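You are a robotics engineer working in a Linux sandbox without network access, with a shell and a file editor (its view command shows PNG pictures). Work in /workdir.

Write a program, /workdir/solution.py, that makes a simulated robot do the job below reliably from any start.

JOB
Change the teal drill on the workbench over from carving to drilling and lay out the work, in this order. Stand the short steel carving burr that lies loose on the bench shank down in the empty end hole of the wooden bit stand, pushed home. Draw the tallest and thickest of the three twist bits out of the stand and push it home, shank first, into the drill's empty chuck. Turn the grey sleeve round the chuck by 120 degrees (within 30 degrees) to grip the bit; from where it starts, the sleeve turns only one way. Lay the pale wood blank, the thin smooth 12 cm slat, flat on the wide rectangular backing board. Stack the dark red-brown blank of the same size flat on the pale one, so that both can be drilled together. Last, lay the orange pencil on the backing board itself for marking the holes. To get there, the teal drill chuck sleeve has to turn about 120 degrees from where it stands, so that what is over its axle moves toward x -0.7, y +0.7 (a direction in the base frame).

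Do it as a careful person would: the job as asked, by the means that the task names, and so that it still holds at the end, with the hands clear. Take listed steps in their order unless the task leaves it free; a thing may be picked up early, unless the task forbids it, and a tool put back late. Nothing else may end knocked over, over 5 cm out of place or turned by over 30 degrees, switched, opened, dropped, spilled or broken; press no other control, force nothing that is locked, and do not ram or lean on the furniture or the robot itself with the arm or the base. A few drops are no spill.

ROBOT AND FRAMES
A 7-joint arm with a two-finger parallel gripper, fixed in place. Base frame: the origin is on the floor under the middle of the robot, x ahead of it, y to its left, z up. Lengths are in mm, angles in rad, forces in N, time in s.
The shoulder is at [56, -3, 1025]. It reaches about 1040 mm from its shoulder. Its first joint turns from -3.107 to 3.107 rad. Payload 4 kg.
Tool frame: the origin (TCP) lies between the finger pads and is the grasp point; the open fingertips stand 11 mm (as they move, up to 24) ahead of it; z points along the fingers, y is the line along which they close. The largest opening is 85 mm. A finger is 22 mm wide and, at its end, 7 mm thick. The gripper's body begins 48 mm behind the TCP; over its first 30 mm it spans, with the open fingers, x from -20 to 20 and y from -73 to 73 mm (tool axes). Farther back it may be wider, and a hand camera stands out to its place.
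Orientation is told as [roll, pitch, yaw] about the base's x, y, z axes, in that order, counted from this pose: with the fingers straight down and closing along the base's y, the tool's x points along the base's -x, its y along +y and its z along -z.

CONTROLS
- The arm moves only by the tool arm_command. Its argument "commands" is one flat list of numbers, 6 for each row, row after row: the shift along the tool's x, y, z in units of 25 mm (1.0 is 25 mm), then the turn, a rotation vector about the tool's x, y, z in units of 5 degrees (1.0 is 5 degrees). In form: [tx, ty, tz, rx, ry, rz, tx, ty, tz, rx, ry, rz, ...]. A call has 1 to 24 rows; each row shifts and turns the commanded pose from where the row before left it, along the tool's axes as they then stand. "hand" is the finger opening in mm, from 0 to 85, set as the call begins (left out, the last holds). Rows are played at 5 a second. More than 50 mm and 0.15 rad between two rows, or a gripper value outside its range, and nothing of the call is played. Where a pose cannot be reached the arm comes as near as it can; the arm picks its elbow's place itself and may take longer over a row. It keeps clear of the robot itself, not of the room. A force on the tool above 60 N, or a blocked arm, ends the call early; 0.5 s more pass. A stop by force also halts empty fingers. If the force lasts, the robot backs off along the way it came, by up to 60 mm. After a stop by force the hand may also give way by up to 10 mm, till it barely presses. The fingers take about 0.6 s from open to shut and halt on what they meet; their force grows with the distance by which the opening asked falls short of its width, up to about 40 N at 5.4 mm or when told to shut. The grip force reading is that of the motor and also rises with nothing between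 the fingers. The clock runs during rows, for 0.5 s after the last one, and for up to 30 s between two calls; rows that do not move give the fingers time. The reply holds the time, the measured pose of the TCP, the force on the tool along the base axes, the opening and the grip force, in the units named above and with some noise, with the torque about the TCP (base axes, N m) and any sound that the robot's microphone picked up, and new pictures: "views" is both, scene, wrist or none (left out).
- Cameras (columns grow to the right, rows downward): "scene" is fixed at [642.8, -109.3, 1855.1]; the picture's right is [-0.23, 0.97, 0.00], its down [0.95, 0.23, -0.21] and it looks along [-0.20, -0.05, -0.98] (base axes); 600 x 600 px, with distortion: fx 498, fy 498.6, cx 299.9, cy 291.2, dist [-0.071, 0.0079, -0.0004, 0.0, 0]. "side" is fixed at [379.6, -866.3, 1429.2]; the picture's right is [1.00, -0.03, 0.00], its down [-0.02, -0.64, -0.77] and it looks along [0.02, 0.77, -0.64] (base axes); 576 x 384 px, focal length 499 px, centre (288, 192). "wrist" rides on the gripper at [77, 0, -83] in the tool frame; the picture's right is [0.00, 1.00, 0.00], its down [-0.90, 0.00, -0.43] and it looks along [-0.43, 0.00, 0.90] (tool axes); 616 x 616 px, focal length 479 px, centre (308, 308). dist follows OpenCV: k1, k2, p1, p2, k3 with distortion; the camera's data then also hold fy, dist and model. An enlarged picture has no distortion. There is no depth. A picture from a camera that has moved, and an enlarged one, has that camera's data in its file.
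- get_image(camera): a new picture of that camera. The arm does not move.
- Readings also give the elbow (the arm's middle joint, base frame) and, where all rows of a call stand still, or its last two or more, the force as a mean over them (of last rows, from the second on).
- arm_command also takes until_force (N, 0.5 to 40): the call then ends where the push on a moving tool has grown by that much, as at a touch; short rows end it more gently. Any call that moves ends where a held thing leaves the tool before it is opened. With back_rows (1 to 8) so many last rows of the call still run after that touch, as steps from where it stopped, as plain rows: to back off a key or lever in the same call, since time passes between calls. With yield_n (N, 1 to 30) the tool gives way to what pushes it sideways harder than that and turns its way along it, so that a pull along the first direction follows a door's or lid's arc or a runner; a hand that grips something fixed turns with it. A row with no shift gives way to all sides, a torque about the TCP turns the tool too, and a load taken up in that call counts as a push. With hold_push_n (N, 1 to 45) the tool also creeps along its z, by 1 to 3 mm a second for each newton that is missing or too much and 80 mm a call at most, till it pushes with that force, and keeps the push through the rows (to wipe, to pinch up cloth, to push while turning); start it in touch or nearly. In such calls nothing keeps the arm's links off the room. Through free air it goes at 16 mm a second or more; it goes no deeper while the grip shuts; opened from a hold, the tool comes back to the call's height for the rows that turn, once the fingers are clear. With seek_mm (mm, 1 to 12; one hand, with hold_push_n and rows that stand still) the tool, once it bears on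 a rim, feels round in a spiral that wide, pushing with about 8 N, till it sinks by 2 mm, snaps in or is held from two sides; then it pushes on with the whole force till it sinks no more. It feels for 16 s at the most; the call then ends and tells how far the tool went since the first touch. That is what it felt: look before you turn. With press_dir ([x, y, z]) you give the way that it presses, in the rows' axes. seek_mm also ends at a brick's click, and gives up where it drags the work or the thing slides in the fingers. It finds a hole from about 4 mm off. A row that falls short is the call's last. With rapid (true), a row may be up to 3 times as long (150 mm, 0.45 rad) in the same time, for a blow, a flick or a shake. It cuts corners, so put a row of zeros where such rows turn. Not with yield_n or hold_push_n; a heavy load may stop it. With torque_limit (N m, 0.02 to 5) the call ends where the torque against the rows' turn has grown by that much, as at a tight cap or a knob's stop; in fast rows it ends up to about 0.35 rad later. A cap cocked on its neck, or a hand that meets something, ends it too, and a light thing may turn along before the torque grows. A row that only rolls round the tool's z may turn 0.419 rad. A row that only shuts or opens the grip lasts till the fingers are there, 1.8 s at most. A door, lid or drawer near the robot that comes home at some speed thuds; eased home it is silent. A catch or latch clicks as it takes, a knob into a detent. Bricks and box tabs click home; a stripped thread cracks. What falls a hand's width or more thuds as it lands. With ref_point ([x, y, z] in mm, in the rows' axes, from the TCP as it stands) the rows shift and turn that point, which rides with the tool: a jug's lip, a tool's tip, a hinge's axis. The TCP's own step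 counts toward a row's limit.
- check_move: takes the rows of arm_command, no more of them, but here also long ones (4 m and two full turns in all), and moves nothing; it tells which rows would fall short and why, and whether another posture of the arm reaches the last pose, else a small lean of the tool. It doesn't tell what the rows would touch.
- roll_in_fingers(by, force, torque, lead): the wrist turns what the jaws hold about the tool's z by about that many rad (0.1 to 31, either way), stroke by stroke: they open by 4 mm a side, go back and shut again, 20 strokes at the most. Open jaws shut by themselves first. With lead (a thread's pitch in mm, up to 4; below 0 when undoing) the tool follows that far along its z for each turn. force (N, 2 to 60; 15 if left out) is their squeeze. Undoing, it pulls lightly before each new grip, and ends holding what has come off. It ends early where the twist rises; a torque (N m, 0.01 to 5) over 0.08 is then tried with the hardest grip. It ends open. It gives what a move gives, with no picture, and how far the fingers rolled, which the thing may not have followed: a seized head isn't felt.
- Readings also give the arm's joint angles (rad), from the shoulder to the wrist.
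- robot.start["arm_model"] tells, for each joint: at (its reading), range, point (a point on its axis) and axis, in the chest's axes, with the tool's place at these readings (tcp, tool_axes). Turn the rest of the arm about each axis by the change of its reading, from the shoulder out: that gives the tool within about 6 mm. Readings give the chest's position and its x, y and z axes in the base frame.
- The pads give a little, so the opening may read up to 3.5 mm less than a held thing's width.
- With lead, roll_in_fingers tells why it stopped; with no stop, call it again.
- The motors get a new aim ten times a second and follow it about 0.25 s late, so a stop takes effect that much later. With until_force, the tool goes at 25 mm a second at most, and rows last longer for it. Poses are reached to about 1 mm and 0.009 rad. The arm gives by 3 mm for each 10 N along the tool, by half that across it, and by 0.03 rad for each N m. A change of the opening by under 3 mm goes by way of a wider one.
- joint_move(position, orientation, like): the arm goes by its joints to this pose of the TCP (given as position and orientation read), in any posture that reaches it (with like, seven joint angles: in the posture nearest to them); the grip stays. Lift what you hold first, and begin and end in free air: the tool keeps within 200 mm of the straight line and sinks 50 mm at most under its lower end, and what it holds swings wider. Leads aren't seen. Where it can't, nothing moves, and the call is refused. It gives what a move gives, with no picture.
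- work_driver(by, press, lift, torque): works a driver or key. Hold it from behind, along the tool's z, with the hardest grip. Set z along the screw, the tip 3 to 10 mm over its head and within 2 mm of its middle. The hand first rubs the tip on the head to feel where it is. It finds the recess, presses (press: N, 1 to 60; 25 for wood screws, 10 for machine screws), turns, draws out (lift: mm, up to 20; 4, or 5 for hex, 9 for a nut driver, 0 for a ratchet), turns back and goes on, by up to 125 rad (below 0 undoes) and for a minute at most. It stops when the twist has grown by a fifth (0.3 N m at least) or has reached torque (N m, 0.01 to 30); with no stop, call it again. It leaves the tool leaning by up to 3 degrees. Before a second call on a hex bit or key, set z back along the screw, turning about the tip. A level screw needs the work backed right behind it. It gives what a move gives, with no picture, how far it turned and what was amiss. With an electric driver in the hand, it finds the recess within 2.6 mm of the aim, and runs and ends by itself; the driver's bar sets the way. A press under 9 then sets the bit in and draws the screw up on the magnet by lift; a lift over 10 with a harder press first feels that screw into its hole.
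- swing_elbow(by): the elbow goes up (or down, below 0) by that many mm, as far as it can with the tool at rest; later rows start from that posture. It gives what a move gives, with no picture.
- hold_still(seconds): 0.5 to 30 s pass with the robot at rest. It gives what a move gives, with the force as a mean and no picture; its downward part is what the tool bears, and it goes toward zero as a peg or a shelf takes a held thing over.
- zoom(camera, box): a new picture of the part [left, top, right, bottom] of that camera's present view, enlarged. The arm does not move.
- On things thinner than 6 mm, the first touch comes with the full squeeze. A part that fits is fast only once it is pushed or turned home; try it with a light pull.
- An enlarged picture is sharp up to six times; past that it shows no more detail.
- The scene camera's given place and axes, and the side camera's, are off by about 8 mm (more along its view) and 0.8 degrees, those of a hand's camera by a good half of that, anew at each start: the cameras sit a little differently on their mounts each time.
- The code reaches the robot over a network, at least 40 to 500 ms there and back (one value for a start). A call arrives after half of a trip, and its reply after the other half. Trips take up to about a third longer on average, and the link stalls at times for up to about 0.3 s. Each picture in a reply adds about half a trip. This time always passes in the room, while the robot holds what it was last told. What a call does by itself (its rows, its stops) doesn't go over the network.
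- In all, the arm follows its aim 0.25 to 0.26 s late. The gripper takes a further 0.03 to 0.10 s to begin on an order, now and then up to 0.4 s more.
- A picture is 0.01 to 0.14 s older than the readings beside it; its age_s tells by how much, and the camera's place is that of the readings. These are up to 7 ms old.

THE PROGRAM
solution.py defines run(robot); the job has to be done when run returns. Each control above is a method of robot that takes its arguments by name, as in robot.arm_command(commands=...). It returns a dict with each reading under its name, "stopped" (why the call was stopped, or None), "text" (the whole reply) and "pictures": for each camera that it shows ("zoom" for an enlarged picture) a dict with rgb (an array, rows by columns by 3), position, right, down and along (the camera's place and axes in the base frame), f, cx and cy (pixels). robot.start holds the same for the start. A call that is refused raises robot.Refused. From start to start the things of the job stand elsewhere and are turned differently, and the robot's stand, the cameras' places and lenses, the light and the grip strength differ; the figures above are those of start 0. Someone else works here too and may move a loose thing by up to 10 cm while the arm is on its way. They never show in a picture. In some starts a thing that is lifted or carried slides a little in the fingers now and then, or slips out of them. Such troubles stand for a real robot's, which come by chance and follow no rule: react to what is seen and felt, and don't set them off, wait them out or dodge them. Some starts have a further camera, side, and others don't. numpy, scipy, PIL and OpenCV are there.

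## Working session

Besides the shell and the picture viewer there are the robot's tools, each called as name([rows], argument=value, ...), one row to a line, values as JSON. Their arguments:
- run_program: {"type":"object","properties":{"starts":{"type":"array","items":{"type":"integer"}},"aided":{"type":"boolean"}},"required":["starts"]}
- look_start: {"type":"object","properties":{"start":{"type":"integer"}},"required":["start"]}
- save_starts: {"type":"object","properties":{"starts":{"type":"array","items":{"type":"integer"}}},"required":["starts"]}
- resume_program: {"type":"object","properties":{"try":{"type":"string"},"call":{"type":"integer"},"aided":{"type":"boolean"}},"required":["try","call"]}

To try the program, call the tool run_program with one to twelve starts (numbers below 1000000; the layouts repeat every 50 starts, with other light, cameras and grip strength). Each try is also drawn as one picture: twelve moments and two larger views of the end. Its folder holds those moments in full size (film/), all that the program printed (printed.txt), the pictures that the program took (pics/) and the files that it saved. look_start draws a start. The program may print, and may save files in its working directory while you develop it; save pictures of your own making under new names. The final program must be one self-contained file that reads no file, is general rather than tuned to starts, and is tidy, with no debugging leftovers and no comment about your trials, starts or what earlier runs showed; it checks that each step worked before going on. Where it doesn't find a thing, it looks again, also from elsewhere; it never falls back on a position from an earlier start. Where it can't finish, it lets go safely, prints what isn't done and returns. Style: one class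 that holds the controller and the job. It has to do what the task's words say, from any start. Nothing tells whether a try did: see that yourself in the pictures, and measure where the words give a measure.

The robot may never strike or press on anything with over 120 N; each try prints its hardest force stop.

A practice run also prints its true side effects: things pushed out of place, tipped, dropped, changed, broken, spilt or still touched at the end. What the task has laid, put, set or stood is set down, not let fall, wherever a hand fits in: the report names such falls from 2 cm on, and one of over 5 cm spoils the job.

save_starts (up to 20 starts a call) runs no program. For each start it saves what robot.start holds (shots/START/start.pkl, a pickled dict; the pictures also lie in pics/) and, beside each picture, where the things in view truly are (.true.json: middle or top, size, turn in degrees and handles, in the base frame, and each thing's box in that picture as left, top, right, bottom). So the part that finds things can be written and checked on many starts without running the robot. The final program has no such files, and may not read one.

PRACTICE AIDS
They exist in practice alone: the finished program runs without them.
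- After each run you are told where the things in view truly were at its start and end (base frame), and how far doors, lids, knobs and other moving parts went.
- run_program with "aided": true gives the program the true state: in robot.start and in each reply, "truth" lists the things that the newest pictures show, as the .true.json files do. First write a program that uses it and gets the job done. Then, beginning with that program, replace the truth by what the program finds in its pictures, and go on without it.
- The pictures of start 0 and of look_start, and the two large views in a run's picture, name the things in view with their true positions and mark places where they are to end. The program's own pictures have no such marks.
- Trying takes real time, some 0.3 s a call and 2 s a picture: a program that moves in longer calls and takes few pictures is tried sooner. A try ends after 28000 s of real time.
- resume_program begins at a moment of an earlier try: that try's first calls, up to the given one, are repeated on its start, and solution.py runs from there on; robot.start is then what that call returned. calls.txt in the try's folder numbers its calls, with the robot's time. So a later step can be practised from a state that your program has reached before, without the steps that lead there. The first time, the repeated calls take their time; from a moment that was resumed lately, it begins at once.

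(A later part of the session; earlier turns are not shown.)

View /tmp/burr_a.png

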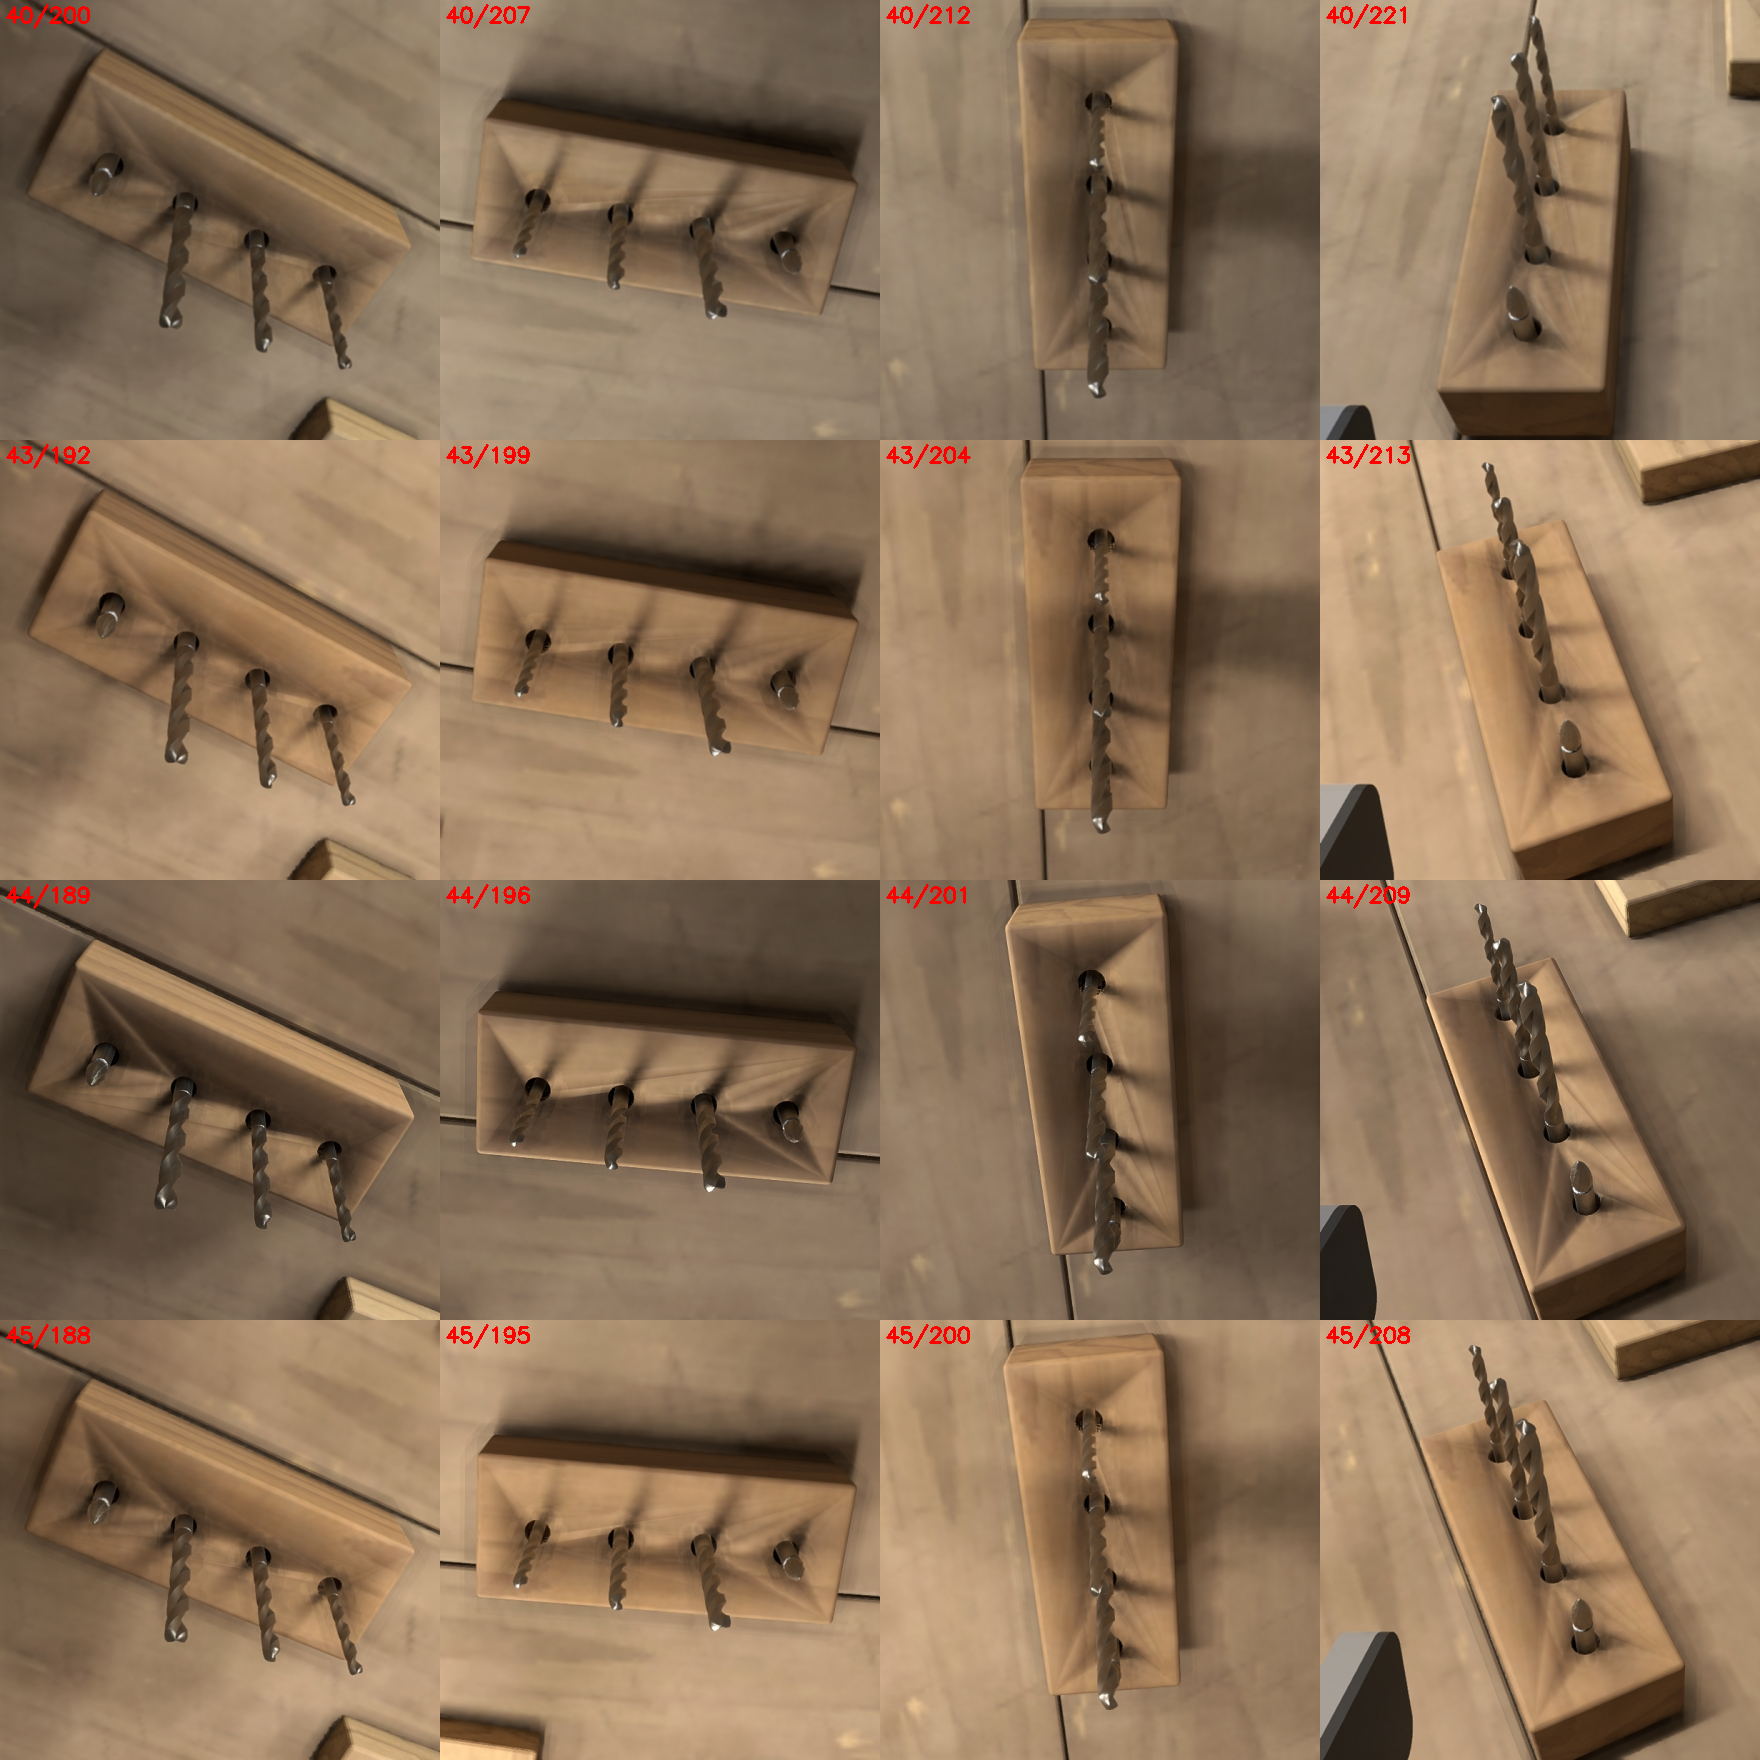

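View /tmp/burr_b.png

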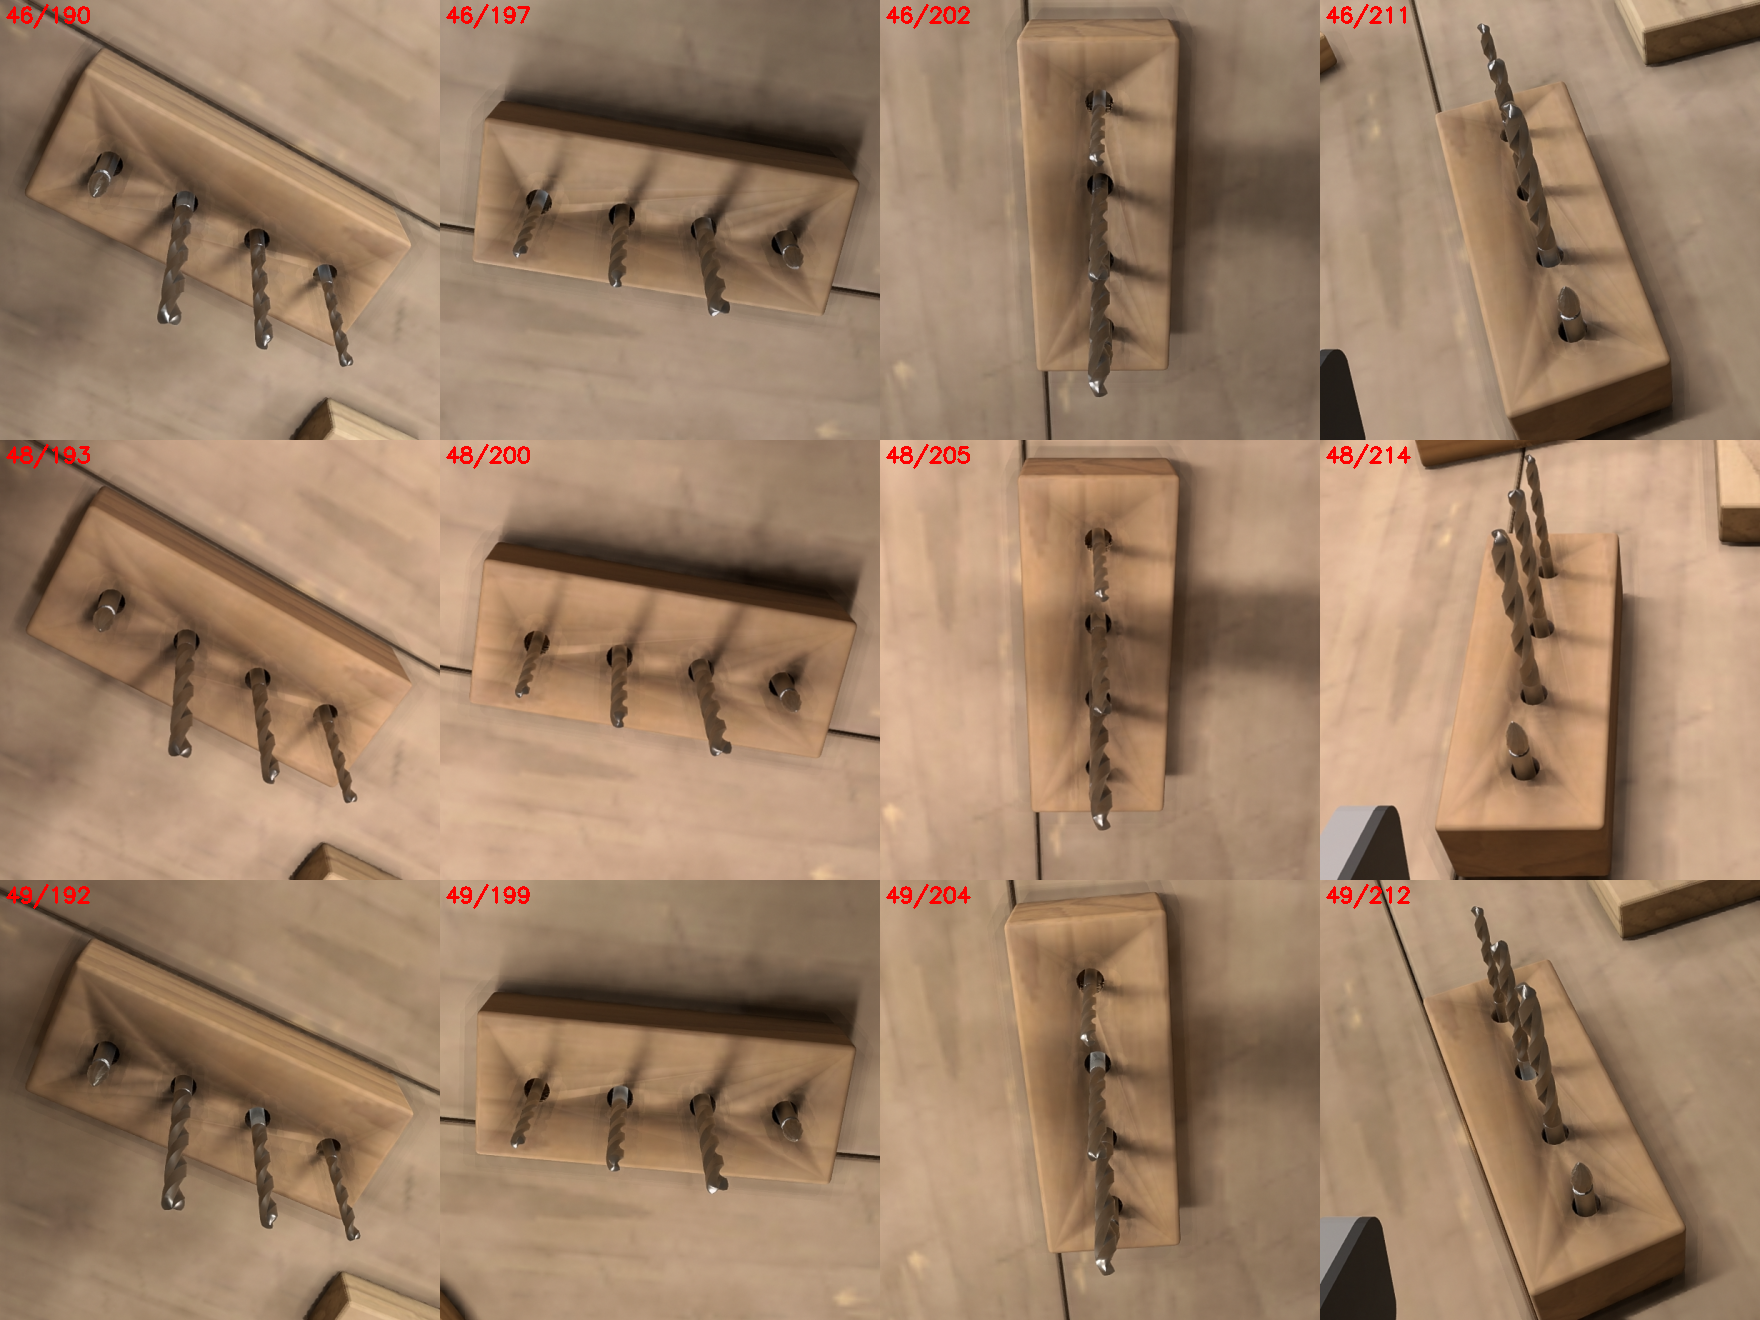

